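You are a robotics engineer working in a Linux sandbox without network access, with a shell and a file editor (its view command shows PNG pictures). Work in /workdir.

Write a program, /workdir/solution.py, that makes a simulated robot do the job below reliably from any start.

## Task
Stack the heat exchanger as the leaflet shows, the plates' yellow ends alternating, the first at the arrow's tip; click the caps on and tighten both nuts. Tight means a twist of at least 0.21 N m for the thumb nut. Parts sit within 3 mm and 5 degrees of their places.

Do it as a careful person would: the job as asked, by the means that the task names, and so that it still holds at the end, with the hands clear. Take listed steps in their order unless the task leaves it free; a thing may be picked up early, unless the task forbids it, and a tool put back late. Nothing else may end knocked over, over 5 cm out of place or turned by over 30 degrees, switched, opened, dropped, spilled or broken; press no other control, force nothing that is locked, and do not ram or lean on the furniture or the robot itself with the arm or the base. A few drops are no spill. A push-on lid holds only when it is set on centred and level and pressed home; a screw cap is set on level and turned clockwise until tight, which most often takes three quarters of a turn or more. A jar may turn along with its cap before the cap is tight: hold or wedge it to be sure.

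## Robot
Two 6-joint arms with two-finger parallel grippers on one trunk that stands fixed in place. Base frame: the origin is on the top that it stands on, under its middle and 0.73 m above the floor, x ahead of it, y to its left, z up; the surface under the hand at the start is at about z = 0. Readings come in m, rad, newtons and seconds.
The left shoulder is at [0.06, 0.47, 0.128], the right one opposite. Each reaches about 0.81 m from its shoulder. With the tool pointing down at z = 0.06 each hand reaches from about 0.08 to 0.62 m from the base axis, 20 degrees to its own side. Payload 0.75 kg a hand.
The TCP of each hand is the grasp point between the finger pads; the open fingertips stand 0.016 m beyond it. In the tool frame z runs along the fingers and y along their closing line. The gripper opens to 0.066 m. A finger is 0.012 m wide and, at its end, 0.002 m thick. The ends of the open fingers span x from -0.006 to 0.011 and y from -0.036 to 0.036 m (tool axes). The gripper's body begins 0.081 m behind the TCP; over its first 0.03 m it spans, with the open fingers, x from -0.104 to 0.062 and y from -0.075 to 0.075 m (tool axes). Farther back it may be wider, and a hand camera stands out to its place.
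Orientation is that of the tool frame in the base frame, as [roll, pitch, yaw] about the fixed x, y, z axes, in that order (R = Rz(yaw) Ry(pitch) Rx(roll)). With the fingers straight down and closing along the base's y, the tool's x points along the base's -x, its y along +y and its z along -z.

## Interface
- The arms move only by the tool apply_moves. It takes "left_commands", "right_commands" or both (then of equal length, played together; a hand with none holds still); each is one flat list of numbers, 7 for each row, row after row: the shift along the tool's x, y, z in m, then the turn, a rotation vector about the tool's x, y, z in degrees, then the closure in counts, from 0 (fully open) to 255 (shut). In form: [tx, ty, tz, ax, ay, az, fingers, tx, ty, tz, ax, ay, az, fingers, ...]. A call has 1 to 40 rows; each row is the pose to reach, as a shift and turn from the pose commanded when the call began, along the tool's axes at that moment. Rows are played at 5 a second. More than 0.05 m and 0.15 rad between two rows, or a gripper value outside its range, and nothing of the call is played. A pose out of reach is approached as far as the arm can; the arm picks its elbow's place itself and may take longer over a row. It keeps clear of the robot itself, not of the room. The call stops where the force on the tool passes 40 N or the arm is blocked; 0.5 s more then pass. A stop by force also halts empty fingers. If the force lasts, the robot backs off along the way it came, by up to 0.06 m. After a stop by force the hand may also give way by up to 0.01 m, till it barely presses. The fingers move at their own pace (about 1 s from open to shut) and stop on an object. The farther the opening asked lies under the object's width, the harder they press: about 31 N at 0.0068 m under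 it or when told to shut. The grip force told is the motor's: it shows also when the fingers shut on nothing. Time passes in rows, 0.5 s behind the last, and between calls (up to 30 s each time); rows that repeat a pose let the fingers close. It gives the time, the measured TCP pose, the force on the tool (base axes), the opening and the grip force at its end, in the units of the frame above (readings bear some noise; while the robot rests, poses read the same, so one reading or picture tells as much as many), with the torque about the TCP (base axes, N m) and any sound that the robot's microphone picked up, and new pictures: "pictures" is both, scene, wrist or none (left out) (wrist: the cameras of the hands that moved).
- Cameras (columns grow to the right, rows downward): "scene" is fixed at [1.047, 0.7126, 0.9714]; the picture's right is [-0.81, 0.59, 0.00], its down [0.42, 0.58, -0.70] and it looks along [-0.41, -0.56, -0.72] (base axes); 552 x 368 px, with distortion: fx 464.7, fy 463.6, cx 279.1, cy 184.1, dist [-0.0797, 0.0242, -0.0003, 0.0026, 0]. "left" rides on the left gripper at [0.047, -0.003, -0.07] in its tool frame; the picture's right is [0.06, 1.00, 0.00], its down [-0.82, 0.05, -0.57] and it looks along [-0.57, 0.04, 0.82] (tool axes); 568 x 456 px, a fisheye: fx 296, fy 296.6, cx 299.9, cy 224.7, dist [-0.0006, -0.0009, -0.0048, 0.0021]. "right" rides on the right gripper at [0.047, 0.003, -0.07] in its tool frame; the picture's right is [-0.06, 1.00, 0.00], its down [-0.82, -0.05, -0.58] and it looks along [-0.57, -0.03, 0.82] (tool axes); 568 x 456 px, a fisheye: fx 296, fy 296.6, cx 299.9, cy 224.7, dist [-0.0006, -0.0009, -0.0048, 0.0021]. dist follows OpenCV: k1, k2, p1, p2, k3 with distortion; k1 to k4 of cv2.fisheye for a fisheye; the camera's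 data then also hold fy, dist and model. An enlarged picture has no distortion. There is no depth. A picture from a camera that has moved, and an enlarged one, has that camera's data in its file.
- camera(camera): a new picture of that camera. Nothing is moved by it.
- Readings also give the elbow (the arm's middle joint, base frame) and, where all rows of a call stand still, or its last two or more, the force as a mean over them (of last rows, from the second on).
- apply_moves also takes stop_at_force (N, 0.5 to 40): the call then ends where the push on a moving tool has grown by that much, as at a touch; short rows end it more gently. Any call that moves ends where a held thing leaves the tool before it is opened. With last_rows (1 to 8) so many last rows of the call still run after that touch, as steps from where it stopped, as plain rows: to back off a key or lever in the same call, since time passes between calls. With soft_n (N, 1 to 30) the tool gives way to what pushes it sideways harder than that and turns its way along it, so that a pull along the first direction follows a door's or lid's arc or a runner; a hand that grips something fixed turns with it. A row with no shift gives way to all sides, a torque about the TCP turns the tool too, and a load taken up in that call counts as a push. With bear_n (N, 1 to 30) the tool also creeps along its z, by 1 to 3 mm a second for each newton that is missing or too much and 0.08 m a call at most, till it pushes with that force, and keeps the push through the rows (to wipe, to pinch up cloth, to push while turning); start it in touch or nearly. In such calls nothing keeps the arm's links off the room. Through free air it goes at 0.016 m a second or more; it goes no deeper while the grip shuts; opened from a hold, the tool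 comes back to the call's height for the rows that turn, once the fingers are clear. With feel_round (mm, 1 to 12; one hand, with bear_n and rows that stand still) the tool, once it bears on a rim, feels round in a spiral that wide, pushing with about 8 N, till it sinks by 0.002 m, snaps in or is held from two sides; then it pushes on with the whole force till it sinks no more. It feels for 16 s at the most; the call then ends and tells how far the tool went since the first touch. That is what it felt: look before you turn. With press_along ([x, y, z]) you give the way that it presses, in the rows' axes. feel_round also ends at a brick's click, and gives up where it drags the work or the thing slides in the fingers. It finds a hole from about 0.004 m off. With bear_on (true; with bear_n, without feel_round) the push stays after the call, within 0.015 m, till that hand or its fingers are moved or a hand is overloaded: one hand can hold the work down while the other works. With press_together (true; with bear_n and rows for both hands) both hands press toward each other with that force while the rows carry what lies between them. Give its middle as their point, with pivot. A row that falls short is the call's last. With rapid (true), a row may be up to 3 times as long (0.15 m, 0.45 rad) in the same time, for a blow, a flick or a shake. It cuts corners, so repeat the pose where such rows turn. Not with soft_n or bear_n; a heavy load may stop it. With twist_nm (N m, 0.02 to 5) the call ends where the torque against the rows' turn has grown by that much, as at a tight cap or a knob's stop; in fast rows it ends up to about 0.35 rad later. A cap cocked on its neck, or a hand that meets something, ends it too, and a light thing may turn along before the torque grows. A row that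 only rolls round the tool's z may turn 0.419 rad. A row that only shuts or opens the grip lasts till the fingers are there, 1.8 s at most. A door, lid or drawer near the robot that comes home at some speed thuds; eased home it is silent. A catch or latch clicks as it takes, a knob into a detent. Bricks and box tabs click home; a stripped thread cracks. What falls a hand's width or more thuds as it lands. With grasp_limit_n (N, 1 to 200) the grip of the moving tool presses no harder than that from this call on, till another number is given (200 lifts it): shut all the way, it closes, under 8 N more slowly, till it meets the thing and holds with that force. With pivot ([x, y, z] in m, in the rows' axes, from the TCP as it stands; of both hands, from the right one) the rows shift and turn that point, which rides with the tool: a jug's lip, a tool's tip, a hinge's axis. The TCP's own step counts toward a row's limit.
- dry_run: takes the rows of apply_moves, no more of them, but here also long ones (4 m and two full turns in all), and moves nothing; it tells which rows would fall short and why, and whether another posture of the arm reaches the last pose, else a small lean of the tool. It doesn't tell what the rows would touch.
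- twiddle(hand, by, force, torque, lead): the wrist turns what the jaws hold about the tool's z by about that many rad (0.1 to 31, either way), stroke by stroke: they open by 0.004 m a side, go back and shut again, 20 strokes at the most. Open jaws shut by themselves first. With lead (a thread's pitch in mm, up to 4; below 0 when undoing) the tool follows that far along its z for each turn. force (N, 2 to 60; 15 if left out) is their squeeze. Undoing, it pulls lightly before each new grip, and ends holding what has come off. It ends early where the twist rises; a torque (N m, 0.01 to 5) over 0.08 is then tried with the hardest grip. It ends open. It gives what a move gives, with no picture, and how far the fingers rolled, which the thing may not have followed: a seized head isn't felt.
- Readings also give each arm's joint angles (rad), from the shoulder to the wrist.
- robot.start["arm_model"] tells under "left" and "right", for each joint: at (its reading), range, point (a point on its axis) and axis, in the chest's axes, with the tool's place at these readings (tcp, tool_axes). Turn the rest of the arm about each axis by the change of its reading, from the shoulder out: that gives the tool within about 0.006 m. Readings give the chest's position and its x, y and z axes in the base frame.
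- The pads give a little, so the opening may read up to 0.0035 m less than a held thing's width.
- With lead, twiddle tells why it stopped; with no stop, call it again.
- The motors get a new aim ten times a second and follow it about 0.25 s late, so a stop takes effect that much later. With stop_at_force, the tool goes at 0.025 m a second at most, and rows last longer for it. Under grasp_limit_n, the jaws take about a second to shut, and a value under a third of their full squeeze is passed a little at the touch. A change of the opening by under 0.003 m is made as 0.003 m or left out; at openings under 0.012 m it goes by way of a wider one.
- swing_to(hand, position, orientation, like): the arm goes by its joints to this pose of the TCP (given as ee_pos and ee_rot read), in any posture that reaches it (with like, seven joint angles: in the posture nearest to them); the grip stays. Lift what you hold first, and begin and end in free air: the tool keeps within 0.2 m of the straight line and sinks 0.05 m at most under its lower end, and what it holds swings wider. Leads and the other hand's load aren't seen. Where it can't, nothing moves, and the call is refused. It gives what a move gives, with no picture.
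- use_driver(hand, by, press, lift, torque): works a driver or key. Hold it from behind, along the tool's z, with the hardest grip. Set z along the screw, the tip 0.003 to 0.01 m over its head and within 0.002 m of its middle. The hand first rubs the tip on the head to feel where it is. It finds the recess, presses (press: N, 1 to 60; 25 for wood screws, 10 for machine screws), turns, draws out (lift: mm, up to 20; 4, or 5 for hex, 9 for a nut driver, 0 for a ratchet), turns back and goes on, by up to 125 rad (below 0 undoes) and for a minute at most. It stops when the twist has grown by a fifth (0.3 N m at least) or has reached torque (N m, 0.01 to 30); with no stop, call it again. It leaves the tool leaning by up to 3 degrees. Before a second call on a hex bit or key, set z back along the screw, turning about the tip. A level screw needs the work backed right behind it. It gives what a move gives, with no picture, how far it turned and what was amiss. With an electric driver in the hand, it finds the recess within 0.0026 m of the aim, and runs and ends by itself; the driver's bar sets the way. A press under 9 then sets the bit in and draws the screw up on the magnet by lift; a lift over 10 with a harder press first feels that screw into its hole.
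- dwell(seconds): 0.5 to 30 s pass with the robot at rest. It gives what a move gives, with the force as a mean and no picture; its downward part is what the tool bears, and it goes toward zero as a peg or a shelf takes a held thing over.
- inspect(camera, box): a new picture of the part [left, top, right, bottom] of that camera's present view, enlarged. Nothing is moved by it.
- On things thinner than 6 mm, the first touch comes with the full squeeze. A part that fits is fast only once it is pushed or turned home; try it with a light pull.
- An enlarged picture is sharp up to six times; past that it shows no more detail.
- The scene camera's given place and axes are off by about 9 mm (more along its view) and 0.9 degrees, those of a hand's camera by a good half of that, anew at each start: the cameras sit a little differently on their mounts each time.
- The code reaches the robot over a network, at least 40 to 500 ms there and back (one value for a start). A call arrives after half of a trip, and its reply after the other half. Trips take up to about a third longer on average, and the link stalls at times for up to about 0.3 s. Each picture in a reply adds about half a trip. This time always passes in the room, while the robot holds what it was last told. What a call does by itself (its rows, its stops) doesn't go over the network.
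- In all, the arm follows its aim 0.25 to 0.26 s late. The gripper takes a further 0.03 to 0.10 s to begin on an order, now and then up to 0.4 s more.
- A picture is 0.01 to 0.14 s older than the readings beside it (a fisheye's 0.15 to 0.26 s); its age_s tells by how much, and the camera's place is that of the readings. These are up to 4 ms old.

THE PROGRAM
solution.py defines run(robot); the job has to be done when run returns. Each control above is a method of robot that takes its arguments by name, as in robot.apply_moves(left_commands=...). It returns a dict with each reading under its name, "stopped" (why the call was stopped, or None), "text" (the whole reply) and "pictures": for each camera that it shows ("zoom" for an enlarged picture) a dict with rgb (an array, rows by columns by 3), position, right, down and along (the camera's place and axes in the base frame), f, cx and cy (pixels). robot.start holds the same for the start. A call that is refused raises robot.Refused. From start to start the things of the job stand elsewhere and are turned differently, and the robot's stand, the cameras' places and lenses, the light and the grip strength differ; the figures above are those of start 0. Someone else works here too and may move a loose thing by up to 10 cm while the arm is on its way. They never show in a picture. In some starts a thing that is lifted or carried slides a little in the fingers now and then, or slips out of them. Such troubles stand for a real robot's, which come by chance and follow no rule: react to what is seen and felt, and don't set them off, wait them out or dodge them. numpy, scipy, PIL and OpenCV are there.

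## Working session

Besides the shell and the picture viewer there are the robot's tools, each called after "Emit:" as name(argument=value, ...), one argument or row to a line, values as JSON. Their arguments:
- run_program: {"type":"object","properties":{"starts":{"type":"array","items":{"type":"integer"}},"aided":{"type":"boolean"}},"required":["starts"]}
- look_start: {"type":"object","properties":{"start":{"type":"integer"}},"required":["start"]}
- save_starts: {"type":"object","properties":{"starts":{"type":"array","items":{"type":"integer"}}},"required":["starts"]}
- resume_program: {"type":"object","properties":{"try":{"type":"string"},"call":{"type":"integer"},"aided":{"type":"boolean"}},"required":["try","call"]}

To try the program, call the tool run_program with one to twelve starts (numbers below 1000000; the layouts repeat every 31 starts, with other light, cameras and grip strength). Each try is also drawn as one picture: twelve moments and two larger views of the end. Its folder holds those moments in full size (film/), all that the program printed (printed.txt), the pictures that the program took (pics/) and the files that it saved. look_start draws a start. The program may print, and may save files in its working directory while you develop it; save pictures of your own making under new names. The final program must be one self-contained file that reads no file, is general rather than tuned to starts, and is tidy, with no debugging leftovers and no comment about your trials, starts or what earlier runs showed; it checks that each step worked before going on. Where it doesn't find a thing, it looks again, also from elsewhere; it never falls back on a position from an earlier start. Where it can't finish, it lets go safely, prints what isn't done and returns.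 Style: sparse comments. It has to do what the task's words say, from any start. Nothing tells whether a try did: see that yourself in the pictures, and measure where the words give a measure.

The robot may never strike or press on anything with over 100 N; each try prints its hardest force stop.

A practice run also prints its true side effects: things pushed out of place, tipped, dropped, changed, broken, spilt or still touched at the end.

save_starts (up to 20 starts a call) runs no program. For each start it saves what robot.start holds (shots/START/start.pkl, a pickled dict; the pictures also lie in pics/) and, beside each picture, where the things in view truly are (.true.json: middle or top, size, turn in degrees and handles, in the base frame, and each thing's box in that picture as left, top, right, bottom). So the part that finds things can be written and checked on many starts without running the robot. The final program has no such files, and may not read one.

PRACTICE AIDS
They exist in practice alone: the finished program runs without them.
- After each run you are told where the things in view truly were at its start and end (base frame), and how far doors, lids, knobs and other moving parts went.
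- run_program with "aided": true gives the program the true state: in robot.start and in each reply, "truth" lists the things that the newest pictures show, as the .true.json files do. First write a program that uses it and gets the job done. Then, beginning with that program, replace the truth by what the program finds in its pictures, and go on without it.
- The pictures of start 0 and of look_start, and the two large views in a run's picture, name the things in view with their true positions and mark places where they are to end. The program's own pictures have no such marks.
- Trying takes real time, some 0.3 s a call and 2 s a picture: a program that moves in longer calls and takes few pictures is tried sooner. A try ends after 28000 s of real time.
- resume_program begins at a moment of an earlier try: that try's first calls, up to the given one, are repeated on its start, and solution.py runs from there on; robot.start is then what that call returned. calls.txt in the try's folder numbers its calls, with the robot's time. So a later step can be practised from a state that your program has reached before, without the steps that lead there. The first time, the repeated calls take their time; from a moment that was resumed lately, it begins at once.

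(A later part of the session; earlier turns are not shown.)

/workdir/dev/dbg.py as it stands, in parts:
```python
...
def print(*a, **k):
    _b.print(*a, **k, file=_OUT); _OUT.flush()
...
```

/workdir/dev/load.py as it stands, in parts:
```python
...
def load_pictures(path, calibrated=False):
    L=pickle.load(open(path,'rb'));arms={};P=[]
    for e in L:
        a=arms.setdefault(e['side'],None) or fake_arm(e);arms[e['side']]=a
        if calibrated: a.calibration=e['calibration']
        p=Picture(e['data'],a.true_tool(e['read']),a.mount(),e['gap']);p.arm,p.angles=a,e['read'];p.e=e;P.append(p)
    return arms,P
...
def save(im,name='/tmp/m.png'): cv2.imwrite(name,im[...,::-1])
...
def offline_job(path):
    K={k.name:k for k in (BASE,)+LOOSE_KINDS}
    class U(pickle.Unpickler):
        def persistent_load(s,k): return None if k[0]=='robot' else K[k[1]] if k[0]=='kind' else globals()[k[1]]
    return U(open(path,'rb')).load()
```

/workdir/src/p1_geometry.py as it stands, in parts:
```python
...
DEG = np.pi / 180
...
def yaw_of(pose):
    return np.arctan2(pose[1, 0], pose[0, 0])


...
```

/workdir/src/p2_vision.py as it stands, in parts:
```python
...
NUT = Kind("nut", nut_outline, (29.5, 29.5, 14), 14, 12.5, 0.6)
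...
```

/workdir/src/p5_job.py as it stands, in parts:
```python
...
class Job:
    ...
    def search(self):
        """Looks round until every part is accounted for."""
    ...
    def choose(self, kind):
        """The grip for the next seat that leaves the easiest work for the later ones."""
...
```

```bash
cd /workdir; for s in 103 108 109; do echo "== $s"; grep -n "^cap" -A17 runs/028_start$s/out.txt | cut -c1-170 | grep -v "refresh\|## state" | sed -n 1,62p; done | head -150
```

```text
== 103
120:cap 10: left cost 41 [610.8 320.4 28.6 y-120.0 t0.0] lean 24 t=550.0
121-   before grip [610.0 320.8 27.7 y-120.0 t0.0] -> [610.4 320.4 27.8 y-120.0 t0.0] s1.00 v1.00
122-   gripped gap 20.7 force [-4.27  1.99  0.78] off [-0.3  0.7 -1.2 -0.8 -0.9 -5.6]
123-   cover [-0.1  1.2  0.6 -0.1  0.5 -1. ] s0.77 v0.51
124-   in hand [-0.4  0.8  0.2  0.   0.   0. ] s1.00 v0.75 bite 12.2 gap 20.7 force [ 6.32 -6.05  1.02]
125-   hover [[0.1, -0.3, 6.4]]
126-   in hand [-0. -0.  0. -0.  0. -0.] s1.00 v0.75 bite 12.2 gap 20.7 force [ 3.6  -3.35  1.09]
127-   entered [[-0.1, 0.2, -6.7]]
128-   press 5 [ 1.54 -1.33  7.06] [-0.   0.2 -0.2  3.   0.4  0.1]
129-   press 10 [-0.16  0.44 10.  ] [ 0.3  1.2 -0.3  7.8 -2.3 -3.1]
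130-   reply: heard: snap
131-   press 15 [ 4.73 -4.86 15.55] [ 1.   1.  -4.2 12.6 -4.1  2.2]
132-   placed [ 1.2  0.2 -0.4 -0.1  0.1  0. ] 1.0
134:cap 11: left cost 25 [552.5 320.4 27.9 y-15.0 t0.0] lean 12 t=599.2
135-   before grip [550.0 321.2 27.2 y-15.0 t0.5] -> [550.1 321.5 27.9 y-15.0 t0.2] s1.00 v1.00
136-   gripped gap 20.2 force [-1.1   0.67  2.86] off [-0.8 -0.8  0.2  0.5  0.6  1.9]
137-   cover [-0.5  0.9  0.3 -0.1 -0.3 -0.5] s0.80 v0.48
138-   in hand [-0.1  0.7  0.5  0.   1.1  0. ] s1.00 v0.79 bite 13.7 gap 20.2 force [ 4.88 -7.56  1.12]
139-   hover [[-0.2, 0.1, 7.9]]
140-   in hand [ 0.  -0.  -0.  -0.   0.2  0. ] s1.00 v0.79 bite 13.6 gap 20.2 force [-0.49  0.23  2.93]
141-   entered [[-0.0, -1.0, -3.5]]
142-   press 5 [ 0.63 -1.48  7.05] [1.  0.4 0.2 1.5 0.1 4.6]
143-   press 10 [ 2.9  -4.81 13.74] [ 1.6  0.2 -0.3 -0.4 -2.   5. ]
144-   press 15 [-0.81  1.92 14.44] [ 1.8  0.2 -0.6 -0.4 -3.   5. ]
145-   reply: heard: snap
146-   press 20 [ 2.85 -4.29 17.74] [ 1.7  0.6 -1.7 -3.1 -7.   3.4]
147-   placed [ 0.1  0.5 -0.9  1.3 -4.9  0. ] 0.98
149:cap 12: left cost 8 [610.2 376.7 27.6 y-15.0 t0.2] lean 0 t=641.5
150-   before grip [610.5 376.2 27.2 y-15.0 t0.0] -> [610.6 376.6 27.9 y-15.0 t0.2] s1.00 v1.00
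151-   gripped gap 20.2 force [ 6.91 -1.26  1.66] off [ 0.1 -0.3  0.6  0.9 -2.6 -1. ]
152-   cover [-0.6  0.   0.2  0.1  0.  -1.4] s0.58 v0.46
153-   in hand [ 0.6  0.7  2.1  0.  -0.  -0. ] s0.86 v0.55 bite 14.2 gap 20.2 force [ 5.53 -6.73  1.04]
154-   hover [[0.1, -0.1, 7.8]]
155-   in hand [ 0.  -0.  -0.  -0.  -0.1  0. ] s0.89 v0.55 bite 14.2 gap 20.2 force [ 5.95 -6.25  1.19]
156-   entered [[0.3, -0.1, -5.2]]
157-   press 5 [-0.09  1.37  5.41] [ 0.3  0.1  0.2 -1.2 -1.4 -2.8]
158-   press 10 [ 2.54 -0.43 10.44] [ 0.2  0.2 -0.  -1.2 -1.5 -2.7]
159-   press 15 [ 7.06 -5.93 18.38] [-0.1  0.4 -2.4 -1.2  0.6 -1.5]
160-   press 20 [ 2.03 -0.16 17.03] [-0.3  0.5 -2.5 -1.2  0.6 -1.5]
161-   press 25 [ 4.86 -3.73 22.46] [-0.4  0.5 -2.6 -1.3  1.5 -1.5]
162-   press 30 [ 1.33  0.58 25.65] [-0.4  0.5 -2.8 -3.3  1.4 -1.5]
163-   press 35 [ 1.69  0.12 30.45] [-0.4  0.5 -2.9 -1.5  5.5 -2.7]
164-   press 40 [ 0.52  1.86 31.19] [-0.5  0.4 -3.  -2.6  9.4 -1. ]
165-   reply: stops so far: 1, the hardest at 42 N / stopped in row 3 (left hand): the force on the tool passed its limit at 42 N (the readings are from after the stop); 
166-TROUBLE call 359 t=683 pic 107 step 12 left at [430.5 61.4 88.8 y149.7 t179.7]: the left arm was stopped in row 3 (left hand): the force on the tool passed its limit 
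--
176:cap 12: left cost 8 [610.4 376.9 27.1 y-15.0 t0.2] lean 0 t=701.5
177-   reply: stops so far: 1, the hardest at 42 N
178-   reply: stops so far: 1, the hardest at 42 N
179-   reply: stops so far: 1, the hardest at 42 N
180-   before grip [610.5 376.7 27.0 y-15.0 t0.3] -> [610.7 377.2 28.1 y-15.0 t0.1] s1.00 v1.00
181-   reply: stops so far: 1, the hardest at 42 N
182-   reply: stops so far: 1, the hardest at 42 N
183-   gripped gap 20.2 force [0.47 0.44 4.51] off [-0.2  0.9  0.2 -2.2 -0.6 -1. ]
184-   reply: stops so far: 1, the hardest at 42 N
185-   reply: stops so far: 1, the hardest at 42 N
186-   cover [-0.7 -1.3  0.6 -0.1  0.3 -6.3] s0.68 v0.47
187-   in hand [ 0.1  0.7  0.9  0.  -0.   0. ] s0.92 v0.55 bite 13.7 gap 20.2 force [ 6.29 -6.39  1.23]
188-   reply: stops so far: 1, the hardest at 42 N
189-   reply: stops so far: 1, the hardest at 42 N
190-   hover [[0.5, -0.2, 8.9]]
191-   reply: stops so far: 1, the hardest at 42 N
== 108
167:cap 10: left cost 41 [609.7 334.7 28.9 y-105.0 t0.0] lean 16 t=823.3
168-   before grip [608.0 334.8 28.2 y-105.0 t0.3] -> [608.4 334.9 28.0 y-105.0 t0.5] s1.00 v1.00
169-   gripped gap 20.0 force [ 0.97 -1.28  4.23] off [-0.4  0.3  0.8 -4.6  2.8 -0.4]
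170-   cover [ 0.4 -0.6  1.  -0.3  0.4  1.5] s0.80 v0.61
171-   in hand [0.7 0.3 0.5 0.1 1.3 0. ] s1.00 v0.67 bite 14.0 gap 20.0 force [ 5.59 -6.83  0.87]
172-   hover [[0.2, 0.8, 8.4]]
173-   in hand [ 0.  -0.  -0.   0.   0.7  0. ] s1.00 v0.67 bite 14.0 gap 20.0 force [-0.31  0.42  0.9 ]
174-   entered [[0.2, -0.8, -6.8]]
175-   press 5 [ 1.12 -0.56 10.55] [-0.4  0.1 -0.9  1.3  0.1 -0.9]
176-   press 10 [ 2.99 -2.01 14.59] [-0.1  0.3 -1.1  1.7 -3.9 -0.9]
177-   press 15 [ 7.25 -7.4  19.31] [ 0.1  0.4 -1.4  1.7 -3.9 -0.9]
178-   reply: heard: snap
179-   press 20 [ 7.44 -8.27 20.95] [ 0.2  0.2 -2.3  1.8 -4.9 -0.9]
180-   placed [-0.7  0.3 -0.9  0.8 -5.6  0. ] 1.0
182:cap 11: left cost 24 [551.9 332.7 27.3 y-15.0 t0.5] lean 12 t=882.2
183-   before grip [547.9 333.7 27.0 y-15.0 t0.8] -> [548.0 333.8 27.9 y-15.0 t0.4] s1.00 v1.00
184-   gripped gap 20.0 force [ 1.45 -0.92  4.51] off [ 0.9  1.1  1.6 -1.7  1.  -6.6]
185-   cover [ 0.5  0.6  0.5 -0.   0.1  3.7] s0.83 v0.43
186-   in hand [ 0.3  0.3  1.9 -0.  -0.3 -0. ] s0.95 v0.62 bite 14.4 gap 20.0 force [ 5.19 -8.02  1.19]
187-   hover [[-0.2, 0.8, 6.6]]
188-   in hand [-0.  -0.   0.1 -0.  -0.3 -0. ] s1.00 v0.62 bite 14.4 gap 20.0 force [ 0.75 -1.84  1.79]
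189-   entered [[-0.8, -0.9, -8.3]]
190-   press 5 [ 3.35 -4.98 12.31] [ 0.7  0.7 -0.5  2.1  0.   2.1]
191-   press 10 [ 4.53 -6.57 16.87] [ 1.5  0.6 -1.   1.4 -3.1  0.4]
192-   reply: heard: snap
193-   press 15 [ 6.01 -7.43 16.55] [ 1.8  0.4 -1.9 -0.5 -3.3  0.8]
194-   placed [ 0.4  0.4 -0.7 -0.1 -5.8 -0. ] 1.0
196:cap 12: left cost 5 [547.9 281.4 27.6 y-15.0 t0.2] lean 0 t=929.4
197-   before grip [549.3 278.4 27.3 y-15.0 t0.3] -> [549.1 278.7 27.6 y-15.0 t0.2] s1.00 v1.00
198-   gripped gap 20.0 force [-1.33  0.26  2.39] off [ 0.2 -1.4  1.7  7.   3.4 -0.8]
199-   cover [-0.3 -1.   0.2 -0.1  0.2 -1.1] s0.68 v0.42
200-   in hand [ 0.3  0.4  1.9  0.   0.  -0. ] s0.91 v0.50 bite 15.1 gap 20.0 force [ 6.29 -6.6   0.91]
201-   hover [[0.2, 0.4, 5.7]]
202-   in hand [-0.  -0.   0.1  0.   0.1 -0. ] s0.97 v0.50 bite 15.2 gap 20.0 force [ 4.14 -3.48  1.66]
203-   entered [[-0.0, 0.4, -13.5]]
204-   press 5 [ 6.11 -4.08 13.2 ] [-0.  -0.  -0.1 -1.   0.2  2. ]
205-   press 10 [ 4.21 -1.41 14.52] [-0.2  0.2 -0.3 -1.   0.2  3. ]
206-   press 15 [ 7.62 -5.7  18.84] [-0.6  0.3 -1.7 -1.3  2.2  1. ]
207-   press 20 [ 5.04 -3.14 20.23] [-0.9  0.5 -3.  -0.3  4.2  7.1]
208-   press 25 [ 4.18 -1.68 22.78] [-0.9  0.5 -3.1 -0.5  6.2  7.1]
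209-   press 30 [ 9.22 -6.92 32.54] [-0.9  0.5 -3.3 -0.5  6.2  7.1]
210-   reply: stops so far: 1, the hardest at 40 N / stopped in row 3 (left hand): the force on the tool passed its limit at 40 N (the readings are from after the stop); 
211-TROUBLE call 495 t=974 pic 134 step 12 left at [433.0 72.2 87.4 y151.2 t179.8]: the left arm was stopped in row 3 (left hand): the force on the tool passed its limit 
212-   reply: stops so far: 1, the hardest at 40 N
213-   reply: stops so far: 1, the hardest at 40 N
--
221:cap 12: left cost 5 [548.7 276.9 27.3 y-15.0 t0.5] lean 0 t=993.6
222-   reply: stops so far: 1, the hardest at 40 N
223-   reply: stops so far: 1, the hardest at 40 N
224-   reply: stops so far: 1, the hardest at 40 N
225-   before grip [548.5 277.1 27.4 y-15.0 t0.6] -> [548.6 277.1 27.8 y-15.0 t0.4] s1.00 v1.00
226-   reply: stops so far: 1, the hardest at 40 N
227-   reply: stops so far: 1, the hardest at 40 N
228-   reply: stops so far: 1, the hardest at 40 N
229-   reply: stops so far: 1, the hardest at 40 N
230-   gripped gap 20.0 force [ 2.8  -1.06  0.07] off [-0.7  1.  -1.2  1.3 -3.2  1.2]
231-   reply: stops so far: 1, the hardest at 40 N
232-   reply: stops so far: 1, the hardest at 40 N
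233-   cover [-0.9 -1.8  0.4 -0.1  0.3 -0.8] s0.68 v0.42
234-   in hand [-0.1  0.3  0.3  0.   0.  -0. ] s0.92 v0.55 bite 12.6 gap 20.0 force [ 6.38 -7.06  0.98]
235-   reply: stops so far: 1, the hardest at 40 N
236-   reply: stops so far: 1, the hardest at 40 N
== 109
121:cap 10: left cost 42 [618.2 320.0 28.6 y-120.0 t0.0] lean 28 t=564.3
122-   before grip [616.6 321.1 27.8 y-120.0 t0.0] -> [616.4 321.0 27.8 y-120.0 t0.0] s1.00 v1.00
123-   gripped gap 20.6 force [ 0.24 -0.02 -0.41] off [ 0.8 -1.   1.   7.7 -0.4  6.2]
124-   cover [-0.5  0.1  0.2 -0.1  0.6 -2.1] s0.86 v0.44
125-   in hand [ 0.2  0.4  0.   0.  -0.  -0. ] s1.00 v0.73 bite 14.4 gap 20.6 force [ 5.7  -4.85  0.82]
126-   hover [[-0.5, 0.0, 6.1]]
127-   in hand [-0.  -0.   0.1 -0.   0.  -0. ] s1.00 v0.73 bite 14.4 gap 20.6 force [ 1.66 -1.6   1.73]
128-   entered [[-1.0, 0.7, -7.9]]
129-   press 5 [0.54 0.03 9.22] [ 0.1  0.5 -0.2  4.4  2.1  3.5]
130-   press 10 [ 3.04 -2.63 14.52] [ 0.5  0.6 -0.7  5.2  0.1  3.1]
131-   reply: heard: snap
132-   press 15 [ 1.48 -1.84 14.8 ] [ 0.6  0.8 -1.6 11.2 -3.9  5. ]
133-   placed [ 1.1  1.3 -1.2  0.3 -0.1  0. ] 1.0
135:cap 11: left cost 27 [557.6 320.8 28.6 y-0.0 t0.0] lean 12 t=613.6
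136-   before grip [556.5 321.2 27.6 y0.0 t0.5] -> [556.5 321.6 27.5 y0.0 t0.4] s1.00 v1.00
137-   gripped gap 20.6 force [ 2.07 -0.54 -0.56] off [ 0.4  0.2 -1.6  0.  -2.3 -1. ]
138-   cover [-1.  -0.6 -0.1 -0.1  0.   1.7] s0.85 v0.31
139-   in hand [ 0.2  0.5  0.2 -0.   0.3 -0. ] s1.00 v0.68 bite 12.3 gap 20.6 force [ 5.39 -7.14  0.94]
140-   hover [[0.2, -0.6, 6.8]]
141-   in hand [-0.   0.   0.  -0.  -0.1 -0. ] s1.00 v0.68 bite 12.4 gap 20.6 force [ 1.33 -1.74  1.79]
142-   entered [[0.7, 0.3, -9.0]]
143-   press 5 [ 1.79 -2.47  8.56] [ 0.5 -0.5 -0.1  1.7 -2.6  2.2]
144-   press 10 [ 3.63 -6.08 14.63] [ 0.9 -0.5 -0.5  1.7 -3.6  2.2]
```

```bash
cd /workdir && python3 - <<'E'
import re,glob
for f in sorted(glob.glob('runs/028_start*/out.txt')):
    L=[l for l in open(f) if 'stops so far' not in l or 'snap' in l]
    cur=None
    for l in L:
        if l.startswith('cap'):
            if cur: print(cur)
            cur=f[9:17]+' '+l[:11]+' lean'+re.search(r'lean (\d+)',l)[1]
        elif l.startswith(('sleeve','nut')) and cur: print(cur);cur=None
        elif cur:
            if 'in hand' in l: b=re.search(r'bite (\S+)',l)[1]
            if 'entered' in l: cur+=' bite '+b+' |'
            if 'snap' in l: cur+=' SNAP'
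            m=re.search(r'press (\d+) \[(.*?)\] \[(.*?)\]',l)
            if m: cur+=' %.0f/%s'%(float(m[2].split()[2]),m[3].split()[2])
            if 'placed' in l: cur+=' placed '+l.split('[')[-1].split(']')[0][:15]
    if cur: print(cur)
E
```

```text
start100 cap 10: lef lean16 bite 14.5 | 9/-0.2 10/-0.3 13/-0.6 SNAP 21/-1.8 placed  1.6  1.1 -0.3 
start100 cap 11: lef lean12 bite 13.8 | 6/-0.3 9/-0.7 SNAP 13/-1.8 placed  0.8 -1.  -0.5 
start100 cap 12: lef lean0 bite 13.3 | 8/-0.6 13/-1. SNAP 15/-2. placed -1.6  1.8 -1.4 
start100 cap 13: lef lean0 bite 14.3 | 12/-0.2 15/-0.5 19/-1.1 20/-1.4 SNAP 22/-2.2 placed  0.4  1.7 -0.8 
start101 cap 10: lef lean24 bite 13.0 | 5/-0.5 15/-1. SNAP 16/-1.7 placed  0.   0.3 -0.9 
start101 cap 11: lef lean12 bite 13.5 | 9/-0.5 12/-0.7 18/-0.9 SNAP 18/-1.9 placed  0.8 -0.2 -0.9 
start101 cap 12: lef lean0 bite 14.0 | 13/-0.7 14/-0.8 15/-0.9 SNAP 21/-2. placed -0.6  1.2 -1.  
start101 cap 13: lef lean0 bite 14.5 | 6/0.3 SNAP 12/-0.9 placed  0.7  1.6 -0.8 
start102 cap 10: lef lean24 bite 14.7 | 11/-0.7 SNAP 13/-1.5 placed -0.1  0.1 -0.6 
start102 cap 11: lef lean12 bite 14.2 | SNAP 9/-1.4 placed -0.7  0.  -0.9 
start102 cap 12: lef lean0 bite 14.2 | 7/-0.7 12/-0.8 SNAP 16/-2.2 placed -0.8  0.9 -1.1 
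start102 cap 13: lef lean0 bite 15.2 | 12/0.4 SNAP 13/-0.6 placed  0.3  1.3 -0.9 
start103 cap 10: lef lean24 bite 12.2 | 7/-0.2 10/-0.3 SNAP 16/-4.2 placed  1.2  0.2 -0.4 
start103 cap 11: lef lean12 bite 13.6 | 7/0.2 14/-0.3 14/-0.6 SNAP 18/-1.7 placed  0.1  0.5 -0.9 
start103 cap 12: lef lean0 bite 14.2 | 5/0.2 10/-0. 18/-2.4 17/-2.5 22/-2.6 26/-2.8 30/-2.9 31/-3.
start103 cap 12: lef lean0 bite 13.7 | 9/-0.2 16/-0.6 16/-0.7 19/-3.5 24/-3.6 32/-3.8 33/-3.8
start103 cap 12: lef lean0 bite 14.1 | 7/-0.2 18/-0.6 16/-0.7 22/-3.2 23/-3.3 26/-3.3
start103 cap 12: lef lean0 bite 12.5 | 6/-0.3 13/-0.7 18/-1.2 18/-4.9 23/-5. 33/-5.2
start103 cap 12: lef lean0 bite 14.6 | 9/-0.4 14/-0.6 19/-1.3 22/-2.7 31/-2.8 34/-3.
start103 cap 12: lef lean0 bite 14.6 | 13/-0.1 13/-0.1 17/-0.3 21/-2.3 27/-2.4 33/-2.6 35/-2.7
start104 cap 10: lef lean28 bite 10.7 | 6/-0.3 11/-0.4 16/-0.6 SNAP 19/-1.7 placed  0.4 -0.1 -1.1 
start104 cap 11: lef lean16 bite 14.5 | 7/0.6 14/0.4 SNAP 16/-0.9 placed -0.1 -0.5 -0.7 
start104 cap 12: lef lean0 bite 13.1 | 8/0.1 12/-0. 19/-0.5 SNAP 21/-1.4 placed -0.7  0.3 -0.9 
start104 cap 13: lef lean0 bite 14.1 | 10/0.2 13/0.1 SNAP 19/-1.1 placed  0.5  1.  -0.9 
start105 cap 10: lef lean28 bite 14.4 | 10/-1. SNAP 16/-2.1 placed  0.8  0.3 -1.4 
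start105 cap 11: lef lean12 bite 14.7 | 8/-0.5 15/-1.2 SNAP 17/-2.3 placed -0.1 -0.6 -1.6 
start105 cap 12: lef lean0 bite 14.1 | 7/-0.3 12/-0.7 SNAP 20/-1.9 placed -0.6  1.5 -1.7 
start105 cap 13: lef lean0 bite 12.5 | 14/-0.6 SNAP 14/-1.7 placed  0.3  1.  -1.6 
start106 cap 10: lef lean24 bite 12.2 | 6/-0.6 11/-0.9 SNAP 16/-2.1 placed  0.4  1.3 -1.5 
start106 cap 11: lef lean12 bite 14.2 | 13/-1.2 12/-1.4 SNAP 16/-2.5 placed  0.7 -0.4 -1.8 
start106 cap 12: lef lean0 bite 12.8 | 6/-0.4 13/-0.8 SNAP 17/-2. placed -1.1  1.4 -1.7 
start106 cap 13: lef lean0 bite 12.5 | 6/-0.1 11/-0.5 SNAP 15/-1.9 placed  0.5  1.8 -1.8 
start107 cap 10: lef lean28 bite 14.2 | 8/-0.3 SNAP 13/-1.4 placed -0.6  0.1 -1.3 
start107 cap 11: lef lean16 bite 13.3 | 7/-0.6 SNAP 12/-1.4 placed  0.7  0.5 -1.8 
start107 cap 12: lef lean0 bite 14.7 | 11/-0.7 11/-0.5 SNAP 19/-1.6 placed -0.4  0.6 -1.6 
start107 cap 13: lef lean0 bite 14.0 | 12/-0. 14/-0.3 SNAP 21/-1.4 placed -0.2  0.6 -1.7 
start108 cap 10: lef lean16 bite 14.0 | 11/-0.9 15/-1.1 19/-1.4 SNAP 21/-2.3 placed -0.7  0.3 -0.9 
start108 cap 11: lef lean12 bite 14.4 | 12/-0.5 17/-1. SNAP 17/-1.9 placed  0.4  0.4 -0.7 
start108 cap 12: lef lean0 bite 15.2 | 13/-0.1 15/-0.3 19/-1.7 20/-3. 23/-3.1 33/-3.3
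start108 cap 12: lef lean0 bite 12.6 | 8/-0.3 17/-0.8 16/-1. 18/-5.6 23/-5.8 33/-6.1 33/-6.4
start108 cap 12: lef lean0 bite 14.4 | 7/-0.2 13/-0.4 17/-0.8 20/-4. 26/-4.2 34/-4.4
start108 cap 12: lef lean0 bite 14.8 | 8/-0.1 15/-0.4 17/-0.8 21/-3.6 30/-3.9 34/-4.
start108 cap 12: lef lean0 bite 13.7 | 7/-0.2 15/-0.6 19/-2.3 21/-4.7 26/-4.9 29/-5. 34/-5.2
start108 cap 12: lef lean0
start109 cap 10: lef lean28 bite 14.4 | 9/-0.2 15/-0.7 SNAP 15/-1.6 placed  1.1  1.3 -1.2 
start109 cap 11: lef lean12 bite 12.4 | 9/-0.1 15/-0.5 15/-1.5 20/-4.9 26/-5.1 28/-5.3 33/-5.3 36/-5.5
start109 cap 11: lef lean12 bite 14.2 | 10/-0.1 14/-0.2 18/-0.6 SNAP 20/-1.8 placed  1.4 -0.3 -1.4 
start109 cap 12: lef lean0 bite 15.4 | SNAP 12/-1.5 placed -0.7  1.4 -0.8 
start109 cap 13: lef lean0 bite 13.9 | 8/0.2 SNAP 13/-0.9 placed  0.9  1.7 -1.1 
start110 cap 10: lef lean28 bite 13.7 | 6/-0.2 12/-0.7 SNAP 15/-1.3 placed  0.6  1.2 -0.7 
start110 cap 11: lef lean12 bite 12.1 | 12/0.6 17/0.2 16/0.1 SNAP 18/-0.9 placed  1.1 -0.3 -0.9 
start110 cap 12: lef lean0 bite 12.8 | 7/0. 13/-0.2 SNAP 21/-1.5 placed -0.2  1.5 -0.9 
start110 cap 13: lef lean0 bite 14.6 | 9/0.4 13/-0.1 SNAP 20/-1.2 placed  0.4  1.7 -1.1 
start111 cap 10: lef lean24 bite 14.8 | 14/-1.3 SNAP 13/-1.8 placed  1.1  1.1 -1.1 
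start111 cap 11: lef lean12 bite 13.7 | 8/-0.6 SNAP 13/-1.4 placed  0.3 -0.6 -1.3 
start111 cap 12: lef lean0 bite 13.0 | 14/-0.5 18/-0.7 17/-0.7 SNAP 24/-2.1 placed -1.1  1.6 -1.3 
start111 cap 13: lef lean0 bite 15.3 | 8/-0.3 13/-0.6 17/-0.9 SNAP 21/-2. placed  1.   1.4 -1.2 
```

```bash
cd /workdir && python3 - <<'E'
import re,glob
for s in (100,101,104,106,107):
    L=open(f'runs/028_start{s}/out.txt').read().split('\n')
    i=max(k for k,l in enumerate(L) if l.startswith('nut 17'))
    print('=====',s);row=''
    n=0
    for l in L[i+6:]:
        m=re.search(r'turn (\S+) twist (\S+) walk (\S+) gap (\S+) z (\S+)',l)
        if m:
            row+=' %s:%s/w%s/z%s'%(m[1].rstrip('0'),m[2][1:] if m[2][0]=='0' else m[2],m[3],round(float(m[5])))+('' if float(m[4])>26.8 else '/G'+m[4]);n+=1
        elif l.strip() and '## state' not in l:
            if row: print('   ',n,'turns ...',row[-520:]);row='';n=0
            print(l[:130])
E
```

```text
===== 100
   entered [[0.4, 0.7, 0.5]]
   in hand [ 0.1 -0.   0.1  0.   0.  -0. ] s0.79 v0.92 bite 11.8 gap 27.8 force [-0.07  0.16 -2.78]
   hover [[0.0, 0.3, 7.2]]
   in hand [-0.2  0.1 -0.   0.   0.5 -0. ] s0.76 v0.92 bite 11.8 gap 27.8 force [-3.07 -4.37  7.29]
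   entered [[-0.4, -0.1, -8.7]]
   placed [ 0.6  0.5  0.3 -0.8  0.1 -0. ] 0.64
   nut None None over base None
TROUBLE call 465 t=952 pic 141 step 18 right at [422.5 -33.8 135.1 y5.6 t179.7]: the nut isn't seen on its rod
   nut None None over base None
TROUBLE call 469 t=959 pic 142 step 18 right at [420.4 -31.8 130.1 y6.0 t179.0]: the nut isn't seen on its rod
   nut None None over base None
TROUBLE call 473 t=966 pic 143 step 18 right at [422.1 -32.1 126.2 y5.8 t178.9]: the nut isn't seen on its rod
   nut [419.8 -35.8 115.0 y-88.8 t0.1] 0.86 over base 93.2
    59 turns ... w0.9/z92 1.6:.02/w1.2/z92 1.6:.05/w0.4/z92 1.6:.07/w0.4/z91 1.6:.04/w0.6/z91 1.6:.05/w0.7/z92 1.6:.07/w1.2/z92 1.6:.03/w1.3/z92 1.6:.06/w0.4/z92 1.6:.08/w0.7/z92 1.6:.17/w0.4/z92 0.83:.26/w0.1/z91 0.12:.21/w0.0/z91 0.12:.23/w0.2/z91 0.12:.23/w0.1/z91 0.15:.26/w0.1/z92 0.12:.22/w0.0/z92 0.12:.15/w0.2/z92 0.12:.07/w0.2/z92 0.34:.28/w0.2/z92 0.12:.27/w0.4/z92 0.12:.31/w0.1/z92 0.12:.31/w0.1/z93 0.12:.31/w0.4/z92 0.12:.32/w0.1/z93 0.12:.33/w0.0/z92 0.12:.34/w0.4/z92 0.12:.35/w0.1/z92 0.12:.28/w0.1/z93 0.12:.42/w0.2/z93
   nut None None over base None
TROUBLE call 641 t=1249 pic 145 step 18 right at [422.6 -32.3 136.3 y-178.7 t179.8]: the nut isn't seen on its rod
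   nut None None over base None
TROUBLE call 646 t=1263 pic 146 step 18 right at [421.4 -31.7 130.8 y6.0 t179.2]: the nut isn't seen on its rod
   nut None None over base None
TROUBLE call 650 t=1270 pic 147 step 18 right at [421.9 -30.4 132.3 y5.9 t179.7]: the nut isn't seen on its rod
Not done: tightening the nuts, and all after it, as the nut isn't seen on its rod.
===== 101
   entered [[-0.0, -0.6, -9.6]]
   placed [ 0.7  1.1 -0.2  0.6 -0.1  0. ] 0.72
   nut [418.5 -37.3 117.9 y-89.4 t0.3] 0.9 over base 93.5
    28 turns ...  0.12:.05/w0.1/z98 1.6:.06/w1.1/z98 1.6:.00/w1.4/z98 1.48:.00/w1.3/z98 1.6:.03/w1.2/z98 1.6:.05/w1.5/z97 1.6:.05/w1.7/z97 1.6:.02/w1.1/z97 1.6:.03/w1.4/z96 1.6:.03/w0.8/z96 1.6:.02/w0.8/z98 1.6:.05/w1.4/z98 1.6:.07/w1.0/z97 1.6:.04/w0.4/z94 1.6:.05/w0.5/z94 1.6:.04/w0.4/z94 1.6:.04/w0.5/z94 1.6:.04/w0.6/z94 1.6:.03/w0.4/z94 1.6:.08/w0.0/z94 1.6:.05/w0.1/z93 1.6:.08/w0.2/z93 1.6:.15/w0.4/z91 0.96:.18/w0.1/z91 0.71:.16/w0.2/z91 0.71:.17/w0.0/z90 0.71:.22/w0.2/z91 0.11:.16/w1.0/z91
   nut [417.7 -36.7 111.0 y-89.4 t0.2] 0.62 over base 86.6
TROUBLE call 597 t=1177 pic 147 step 18 right at [417.3 -37.5 140.9 y95.1 t179.0]: the nut isn't tight
   nut [418.7 -37.7 110.4 y-89.4 t0.2] 0.76 over base 86.0
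    2 turns ...  0.12:.25/w0.1/z92 0.12:.42/w0.1/z92
   nut [418.8 -38.0 110.5 y-89.4 t0.2] 0.79 over base 86.1
   nut [416.1 101.5 117.8 y-89.5 t0.2] 0.93 over base 93.3
    27 turns ...  0.12:.02/w0.1/z99 1.6:.04/w1.6/z99 1.6:.02/w2.1/z99 1.48:.02/w1.4/z98 1.6:.02/w1.0/z97 1.6:.03/w1.5/z97 1.6:.05/w1.1/z97 1.6:.07/w0.1/z97 1.6:.01/w0.2/z97 1.6:.04/w0.1/z97 1.6:.07/w0.1/z97 1.6:.08/w0.1/z96 1.6:.04/w0.2/z96 1.6:.04/w1.2/z95 1.6:.05/w1.3/z95 1.6:.03/w1.5/z95 1.6:.07/w0.2/z94 1.6:.06/w0.4/z93 1.6:.03/w0.1/z93 1.6:.03/w1.4/z93 1.6:.05/w1.9/z93 1.6:.04/w1.3/z93 1.6:.09/w0.3/z90 1.6:.12/w0.4/z90 1.3:.18/w0.3/z90 0.3:.15/w0.1/z90 0.7:.40/w0.6/z91
   nut [415.9 103.2 110.7 y-89.5 t0.3] 0.81 over base 86.3
===== 104
   entered [[1.4, -0.6, -10.6]]
   placed [-0.5  0.9  0.3  0.8  1.5 -0. ] 0.75
   nut [418.8 -46.9 118.5 y-91.2 t0.3] 0.92 over base 91.8
    28 turns ...  0.12:.01/w0.4/z97 1.6:.05/w0.3/z96 1.6:.02/w0.8/z96 1.48:.02/w1.1/z96 1.6:.06/w2.0/z93 1.6:.01/w2.4/z92 1.6:.08/w1.5/z92 1.6:.04/w0.8/z101 1.6:.05/w0.9/z101 1.6:.01/w0.6/z101 1.6:.03/w0.2/z94 1.6:.00/w0.1/z94 1.6:.01/w0.3/z94 1.6:.05/w0.5/z93 1.6:.06/w0.7/z93 1.6:.05/w0.8/z93 1.6:.03/w0.3/z92 1.6:.03/w0.2/z91 1.6:.05/w0.3/z91 1.6:.02/w0.5/z92 1.6:.02/w0.6/z92 1.6:.07/w0.5/z91 1.6:.08/w0.6/z94 1.6:.14/w0.5/z93 1.1:.16/w0.4/z93 0.5:.19/w0.2/z94 0.6:.19/w0.4/z93 0.6:.26/w2.3/z93
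   nut [417.9 -48.0 111.8 y-91.2 t0.5] 0.74 over base 85.0
   nut [421.3 93.8 120.5 y-91.3 t0.2] 0.93 over base 93.7
    26 turns ...  0.12:.03/w0.4/z99 1.6:.02/w0.7/z99 1.6:.04/w0.9/z99 1.48:.04/w0.5/z99 1.6:.06/w0.1/z96 1.6:.03/w0.2/z96 1.6:.06/w0.1/z96 1.6:.05/w0.1/z96 1.6:.02/w0.2/z96 1.6:.05/w0.5/z96 1.6:.08/w0.7/z96 1.6:.09/w1.0/z96 1.59:.07/w1.2/z96 1.59:.04/w0.6/z94 1.59:.05/w1.2/z93 1.6:.08/w0.5/z93 1.6:.06/w0.4/z94 1.6:.07/w0.4/z94 1.6:-0.01/w0.5/z93 1.6:.05/w0.9/z93 1.6:-0.02/w1.0/z93 1.6:.07/w0.6/z93 1.6:.05/w0.2/z94 1.6:.09/w0.3/z93 1.6:.11/w0.4/z93 1.37:.08/w5.8/z92/G25.3
   reply: stopped in row 6 (left hand): the held thing left the tool; the commanded pose is now the measured one
TROUBLE call 638 t=1177 pic 140 step 18 left at [423.5 107.0 124.8 y107.4 t178.4]: the left arm was stopped in row 6 (left hand): 
   nut [421.5 93.3 113.1 y-91.3 t0.1] 0.85 over base 86.3
    2 turns ...  0.12:.13/w0.0/z92 1.2:.07/w6.9/z92/G25.1
   reply: stopped in row 5 (left hand): the held thing left the tool; the commanded pose is now the measured one
TROUBLE call 651 t=1202 pic 141 step 18 left at [426.2 108.9 124.6 y120.6 t177.8]: the left arm was stopped in row 5 (left hand): 
   nut [421.9 92.5 112.9 y-91.3 t0.1] 0.85 over base 86.2
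    2 turns ...  0.12:.14/w0.0/z91 1.13:.13/w8.3/z94/G15.9
TROUBLE call 663 t=1224 pic 142 step 18 left at [414.0 90.0 121.2 y-168.1 t179.0]: the nut slid out of the fingers
   nut [422.2 92.5 113.1 y-91.3 t0.0] 0.85 over base 86.3
    1 turns ...  0.12:.12/w0.2/z89
   reply: stopped in row 6 (left hand): the held thing left the tool; the commanded pose is now the measured one
TROUBLE call 673 t=1242 pic 143 step 18 left at [412.0 88.9 117.9 y-176.2 t178.5]: the left arm was stopped in row 6 (left hand): 
   nut [422.2 92.5 113.0 y-91.3 t0.1] 0.83 over base 86.2
    1 turns ...  0.12:.12/w0.0/z92
   reply: stopped in row 6 (left hand): the held thing left the tool; the commanded pose is now the measured one
TROUBLE call 685 t=1262 pic 144 step 18 left at [415.3 91.2 124.2 y-179.1 t179.4]: the left arm was stopped in row 6 (left hand): 
   nut [422.2 92.5 113.2 y-91.3 t0.1] 0.86 over base 86.5
    2 turns ...  0.12:.15/w0.1/z91 0.96:.26/w4.5/z91/G26.7
   nut [421.5 93.1 113.1 y-91.3 t0.2] 0.76 over base 86.3
===== 106
   entered [[0.5, -0.4, -8.9]]
   placed [-0.   1.1 -0.   0.1  0.2 -0. ] 0.72
   nut [418.1 -39.5 118.7 y-90.1 t0.2] 0.93 over base 93.4
    39 turns ... /w0.7/z98 1.6:.01/w0.3/z94 1.6:.06/w0.1/z94 1.6:.02/w0.1/z93 1.6:.03/w0.2/z96 1.6:.03/w0.3/z95 1.6:.03/w0.2/z95 1.6:.06/w0.2/z92 1.6:.05/w0.2/z92 1.6:.06/w0.3/z91 1.6:-0.00/w0.1/z92 1.6:.05/w0.1/z92 1.6:.06/w0.2/z92 1.6:.12/w0.1/z91 1.25:.16/w0.1/z91 0.87:.21/w0.4/z90 0.39:.26/w0.1/z90 0.12:.23/w0.1/z90 0.12:.21/w0.0/z90 0.12:.27/w0.0/z91 0.12:.27/w0.0/z90 0.12:.24/w0.0/z90 0.09:.29/w0.0/z90 0.12:.28/w0.3/z90 0.12:.29/w0.2/z90 0.12:.28/w0.2/z90 0.12:.26/w0.5/z90 0.12:.32/w0.2/z90 0.12:.31/w0.2/z90 0.12:.38/w1.2/z90
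   nut [417.8 -40.8 111.7 y-90.1 t0.1] 0.74 over base 86.4
   nut [417.0 100.3 118.2 y-89.8 t0.5] 0.92 over base 93.0
    27 turns ...  0.12:.06/w0.0/z96 1.6:.05/w0.4/z96 1.6:.03/w0.2/z96 1.48:.04/w0.4/z95 1.6:.01/w0.2/z96 1.6:.03/w0.4/z95 1.6:.04/w0.7/z95 1.6:.07/w0.2/z95 1.6:.01/w0.4/z95 1.6:.02/w0.2/z95 1.6:.02/w0.1/z95 1.6:.04/w0.2/z94 1.6:.03/w0.2/z94 1.6:.05/w0.1/z94 1.6:.07/w0.0/z94 1.6:.04/w0.0/z94 1.6:.02/w0.5/z94 1.6:.03/w0.6/z94 1.6:.02/w0.8/z94 1.6:.08/w0.4/z93 1.6:.03/w0.2/z93 1.6:.05/w0.5/z93 1.6:.08/w0.5/z91 1.6:.18/w0.9/z91 0.7:.20/w0.5/z91 0.49:.19/w0.2/z91 0.41:.22/w2.4/z92
   nut [417.3 101.1 110.7 y-89.8 t0.5] 0.78 over base 85.4
TROUBLE call 635 t=1330 pic 143 step 18 left at [420.7 101.3 143.2 y-5.2 t179.4]: the nut isn't tight
   nut [416.2 100.8 110.6 y-89.8 t0.3] 0.85 over base 85.3
    1 turns ...  0.12:.05/w0.6/z91
   reply: stopped in row 7 (left hand): the held thing left the tool; the commanded pose is now the measured one
TROUBLE call 645 t=1358 pic 144 step 18 left at [410.7 99.5 118.8 y171.0 t179.3]: the left arm was stopped in row 7 (left hand): t
   nut [417.1 100.8 110.9 y-89.8 t0.4] 0.86 over base 85.6
    2 turns ...  0.12:.17/w0.1/z90 0.81:-0.02/w7.8/z90/G24.6
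   reply: stopped in row 4 (left hand): the held thing left the tool; the commanded pose is now the measured one
TROUBLE call 657 t=1381 pic 145 step 18 left at [403.3 94.8 117.9 y-173.9 t178.3]: the left arm was stopped in row 4 (left hand): 
   nut [417.2 101.1 110.6 y-89.8 t0.4] 0.83 over base 85.3
    3 turns ...  0.12:.20/w0.0/z89 0.52:.15/w4.0/z90 0.52:.16/w5.4/z90/G23.0
TROUBLE call 668 t=1402 pic 146 step 18 left at [409.5 97.1 115.2 y-157.6 t178.9]: the nut slid out of the fingers
   nut [417.4 101.0 110.6 y-89.8 t0.4] 0.83 over base 85.3
    1 turns ...  0.12:.12/w0.0/z89
   reply: stopped in row 6 (left hand): the held thing left the tool; the commanded pose is now the measured one
TROUBLE call 678 t=1422 pic 147 step 18 left at [408.9 99.4 116.6 y-173.5 t178.8]: the left arm was stopped in row 6 (left hand): 
   nut [417.5 100.8 111.1 y-89.8 t0.4] 0.85 over base 85.8
    1 turns ...  0.12:.11/w0.5/z92
   reply: stopped in row 6 (left hand): the held thing left the tool; the commanded pose is now the measured one
TROUBLE call 688 t=1442 pic 148 step 18 left at [408.7 98.2 122.1 y-178.2 t179.2]: the left arm was stopped in row 6 (left hand): 
Not done: tightening the nuts, and all after it, as the left arm was stopped in row 6 (left hand): the held thing left the tool; t
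===== 107
   entered [[0.3, 0.2, -7.2]]
   placed [-0.1  0.4 -0.4 -0.3 -0.9  0. ] 0.67
   nut [424.5 -44.2 118.7 y-90.6 t0.3] 0.9 over base 92.1
    35 turns ... .6:.01/w0.6/z96 1.6:.08/w0.4/z96 1.6:.07/w0.5/z96 1.6:.06/w0.9/z96 1.6:.05/w0.5/z95 1.6:.06/w0.5/z95 1.6:.03/w0.4/z95 1.6:.05/w0.4/z95 1.6:.05/w0.5/z93 1.6:.04/w0.6/z93 1.6:.03/w0.5/z92 1.6:.04/w0.4/z92 1.6:.05/w0.4/z91 1.6:.07/w0.3/z91 1.6:.05/w1.4/z91 1.6:.06/w1.9/z91 1.6:.09/w1.4/z90 1.6:.10/w0.4/z90 1.51:.17/w0.4/z90 0.82:.19/w0.3/z89 0.57:.23/w0.1/z89 0.19:.22/w0.1/z89 0.11:.24/w0.0/z89 0.12:.22/w0.3/z92 0.12:.25/w0.4/z92 0.12:.27/w0.2/z92 0.12:.29/w0.2/z92 0.12:.28/w0.3/z92 0.12:.30/w0.1/z92 0.12:.39/w0.3/z92
   nut [423.9 -45.1 111.7 y-90.6 t0.4] 0.76 over base 85.0
   nut [424.9 94.8 119.4 y-90.3 t0.2] 0.88 over base 92.7
    29 turns ...  0.12:.02/w0.1/z96 1.6:.04/w0.6/z96 1.6:.01/w0.9/z96 1.48:.03/w0.6/z95 1.6:.05/w0.5/z96 1.6:.05/w0.5/z95 1.6:.04/w0.2/z95 1.6:.05/w0.0/z96 1.6:.05/w0.1/z95 1.6:.03/w0.2/z95 1.6:.04/w0.1/z94 1.6:.01/w0.1/z94 1.6:.04/w0.2/z94 1.6:.06/w0.5/z94 1.6:.03/w0.5/z93 1.6:.06/w0.6/z93 1.6:.05/w0.2/z93 1.6:.06/w0.1/z93 1.6:.03/w0.1/z93 1.6:.04/w0.1/z93 1.6:.04/w0.4/z93 1.6:.05/w0.3/z92 1.6:-0.01/w0.1/z91 1.6:.19/w0.6/z90 0.62:.17/w0.4/z90 0.62:.24/w0.4/z90 0.12:.26/w0.1/z90 0.12:.27/w0.2/z90 0.11:.40/w0.1/z90
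   nut [425.1 95.9 111.8 y-90.3 t0.2] 0.79 over base 85.2
```

```bash
cd /workdir && cat > /tmp/a.py <<'E'
exec(open('/workdir/dev/load.py').read())
import re,os
end={100:(-128,-178),101:(-105,128),102:(52,123),104:(-59,-30),105:(-36,-148),106:(-163,46),107:(-168,14),109:(0,29),110:(101,95),111:(142,-35)}
for s,e in end.items():
    L=open(f'runs/028_start{s}/out.txt').read().split('\n')
    src=[float(re.search(r' y(\S+) t',l)[1]) for l in L if l.startswith('nut 1')][-2:]
    arms=[l.split()[2] for l in L if l.startswith('nut 1')][-2:]
    seat=[float(re.search(r' y(\S+) t',l)[1]) for l in L if False]
    # planned seat spin from the saved state
    st=sorted(glob.glob(f'runs/028_start{s}/state_*_done.pkl'),key=lambda f:int(f.split('_')[-2]))
    out=[]
    for f in st:
        j=offline_job(f)
        if len(j.fitted) in (16,17):
            g=j.choose(NUT);out.append((90+(yaw_of(g.seat)-yaw_of(g.source))/DEG))
    tot=[0,0];k=-1;last=[[],[]]
    for l in L:
        m=re.search(r'nut \[(\S+) (\S+)',l)
        if m and l.startswith('   nut'): k=int(float(m[2])>30)
        m=re.search(r'turn (\S+) twist (\S+) walk (\S+)',l)
        if m: tot[k]+=float(m[1]);last[k].append(m[2]+'/'+m[3])
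    print(s,arms,[round((o-x)%360) for o,x in zip(out,e)],'commanded deg-2160',[round(t/DEG-2160) for t in tot],[x[-3:] for x in last])
E
python3 /tmp/a.py
```

```text
100 ['right', 'right'] [114, 359] commanded deg-2160 [1601, -2160] [['0.35/0.1', '0.28/0.1', '0.42/0.2'], []]
101 ['right', 'right'] [1, 53] commanded deg-2160 [54, 80] [['0.16/1.0', '0.25/0.1', '0.42/0.1'], ['0.18/0.3', '0.15/0.1', '0.40/0.6']]
102 ['right', 'right'] [294, 58] commanded deg-2160 [363, 93] [['0.21/0.1', '0.26/0.9', '0.04/2.5'], ['0.26/0.0', '0.28/0.1', '0.30/1.4']]
104 ['right', 'right'] [58, 59] commanded deg-2160 [109, 340] [['0.19/0.2', '0.19/0.4', '0.26/2.3'], ['0.12/0.0', '0.15/0.1', '0.26/4.5']]
105 ['right', 'right'] [21, 328] commanded deg-2160 [79, 367] [['0.29/0.3', '0.35/0.6', '0.11/2.2'], ['0.27/0.0', '0.25/0.1', '0.42/0.6']]
106 ['right', 'right'] [58, 344] commanded deg-2160 [88, 181] [['0.32/0.2', '0.31/0.2', '0.38/1.2'], ['0.16/5.4', '0.12/0.0', '0.11/0.5']]
107 ['right', 'right'] [63, 16] commanded deg-2160 [88, 40] [['0.28/0.3', '0.30/0.1', '0.39/0.3'], ['0.26/0.1', '0.27/0.2', '0.40/0.1']]
109 ['right', 'right'] [359, 0] commanded deg-2160 [53, 36] [['0.30/0.4', '0.27/0.5', '0.11/1.9'], ['0.26/0.0', '0.25/0.2', '0.30/1.2']]
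110 ['right', 'right'] [273, 294] commanded deg-2160 [300, 332] [['0.31/0.1', '0.31/0.1', '0.45/0.8'], ['0.21/0.0', '0.22/0.4', '0.39/1.0']]
111 ['right', 'right'] [113, 65] commanded deg-2160 [166, 96] [['0.28/0.0', '0.30/0.1', '0.39/0.1'], ['0.18/0.1', '0.08/0.2', '0.52/1.3']]
```

```bash
cd /workdir && cat > /tmp/b.py <<'E'
exec(open('/workdir/dev/load.py').read())
arms,P=load_pictures('/workdir/runs/028_start100/log.pkl',True)
ims=[P[i].rgb for i in range(138,147)]
arms,Q=load_pictures('/workdir/runs/028_start104/log.pkl',True)
ims+=[Q[i].rgb for i in (139,140,141)]
ims=[cv2.resize(i,(300,300),interpolation=cv2.INTER_AREA) for i in ims]
save(np.vstack([np.hstack(ims[i:i+6]) for i in range(0,len(ims),6)]))
E
python3 /tmp/b.py
```

```text
(no output)
```

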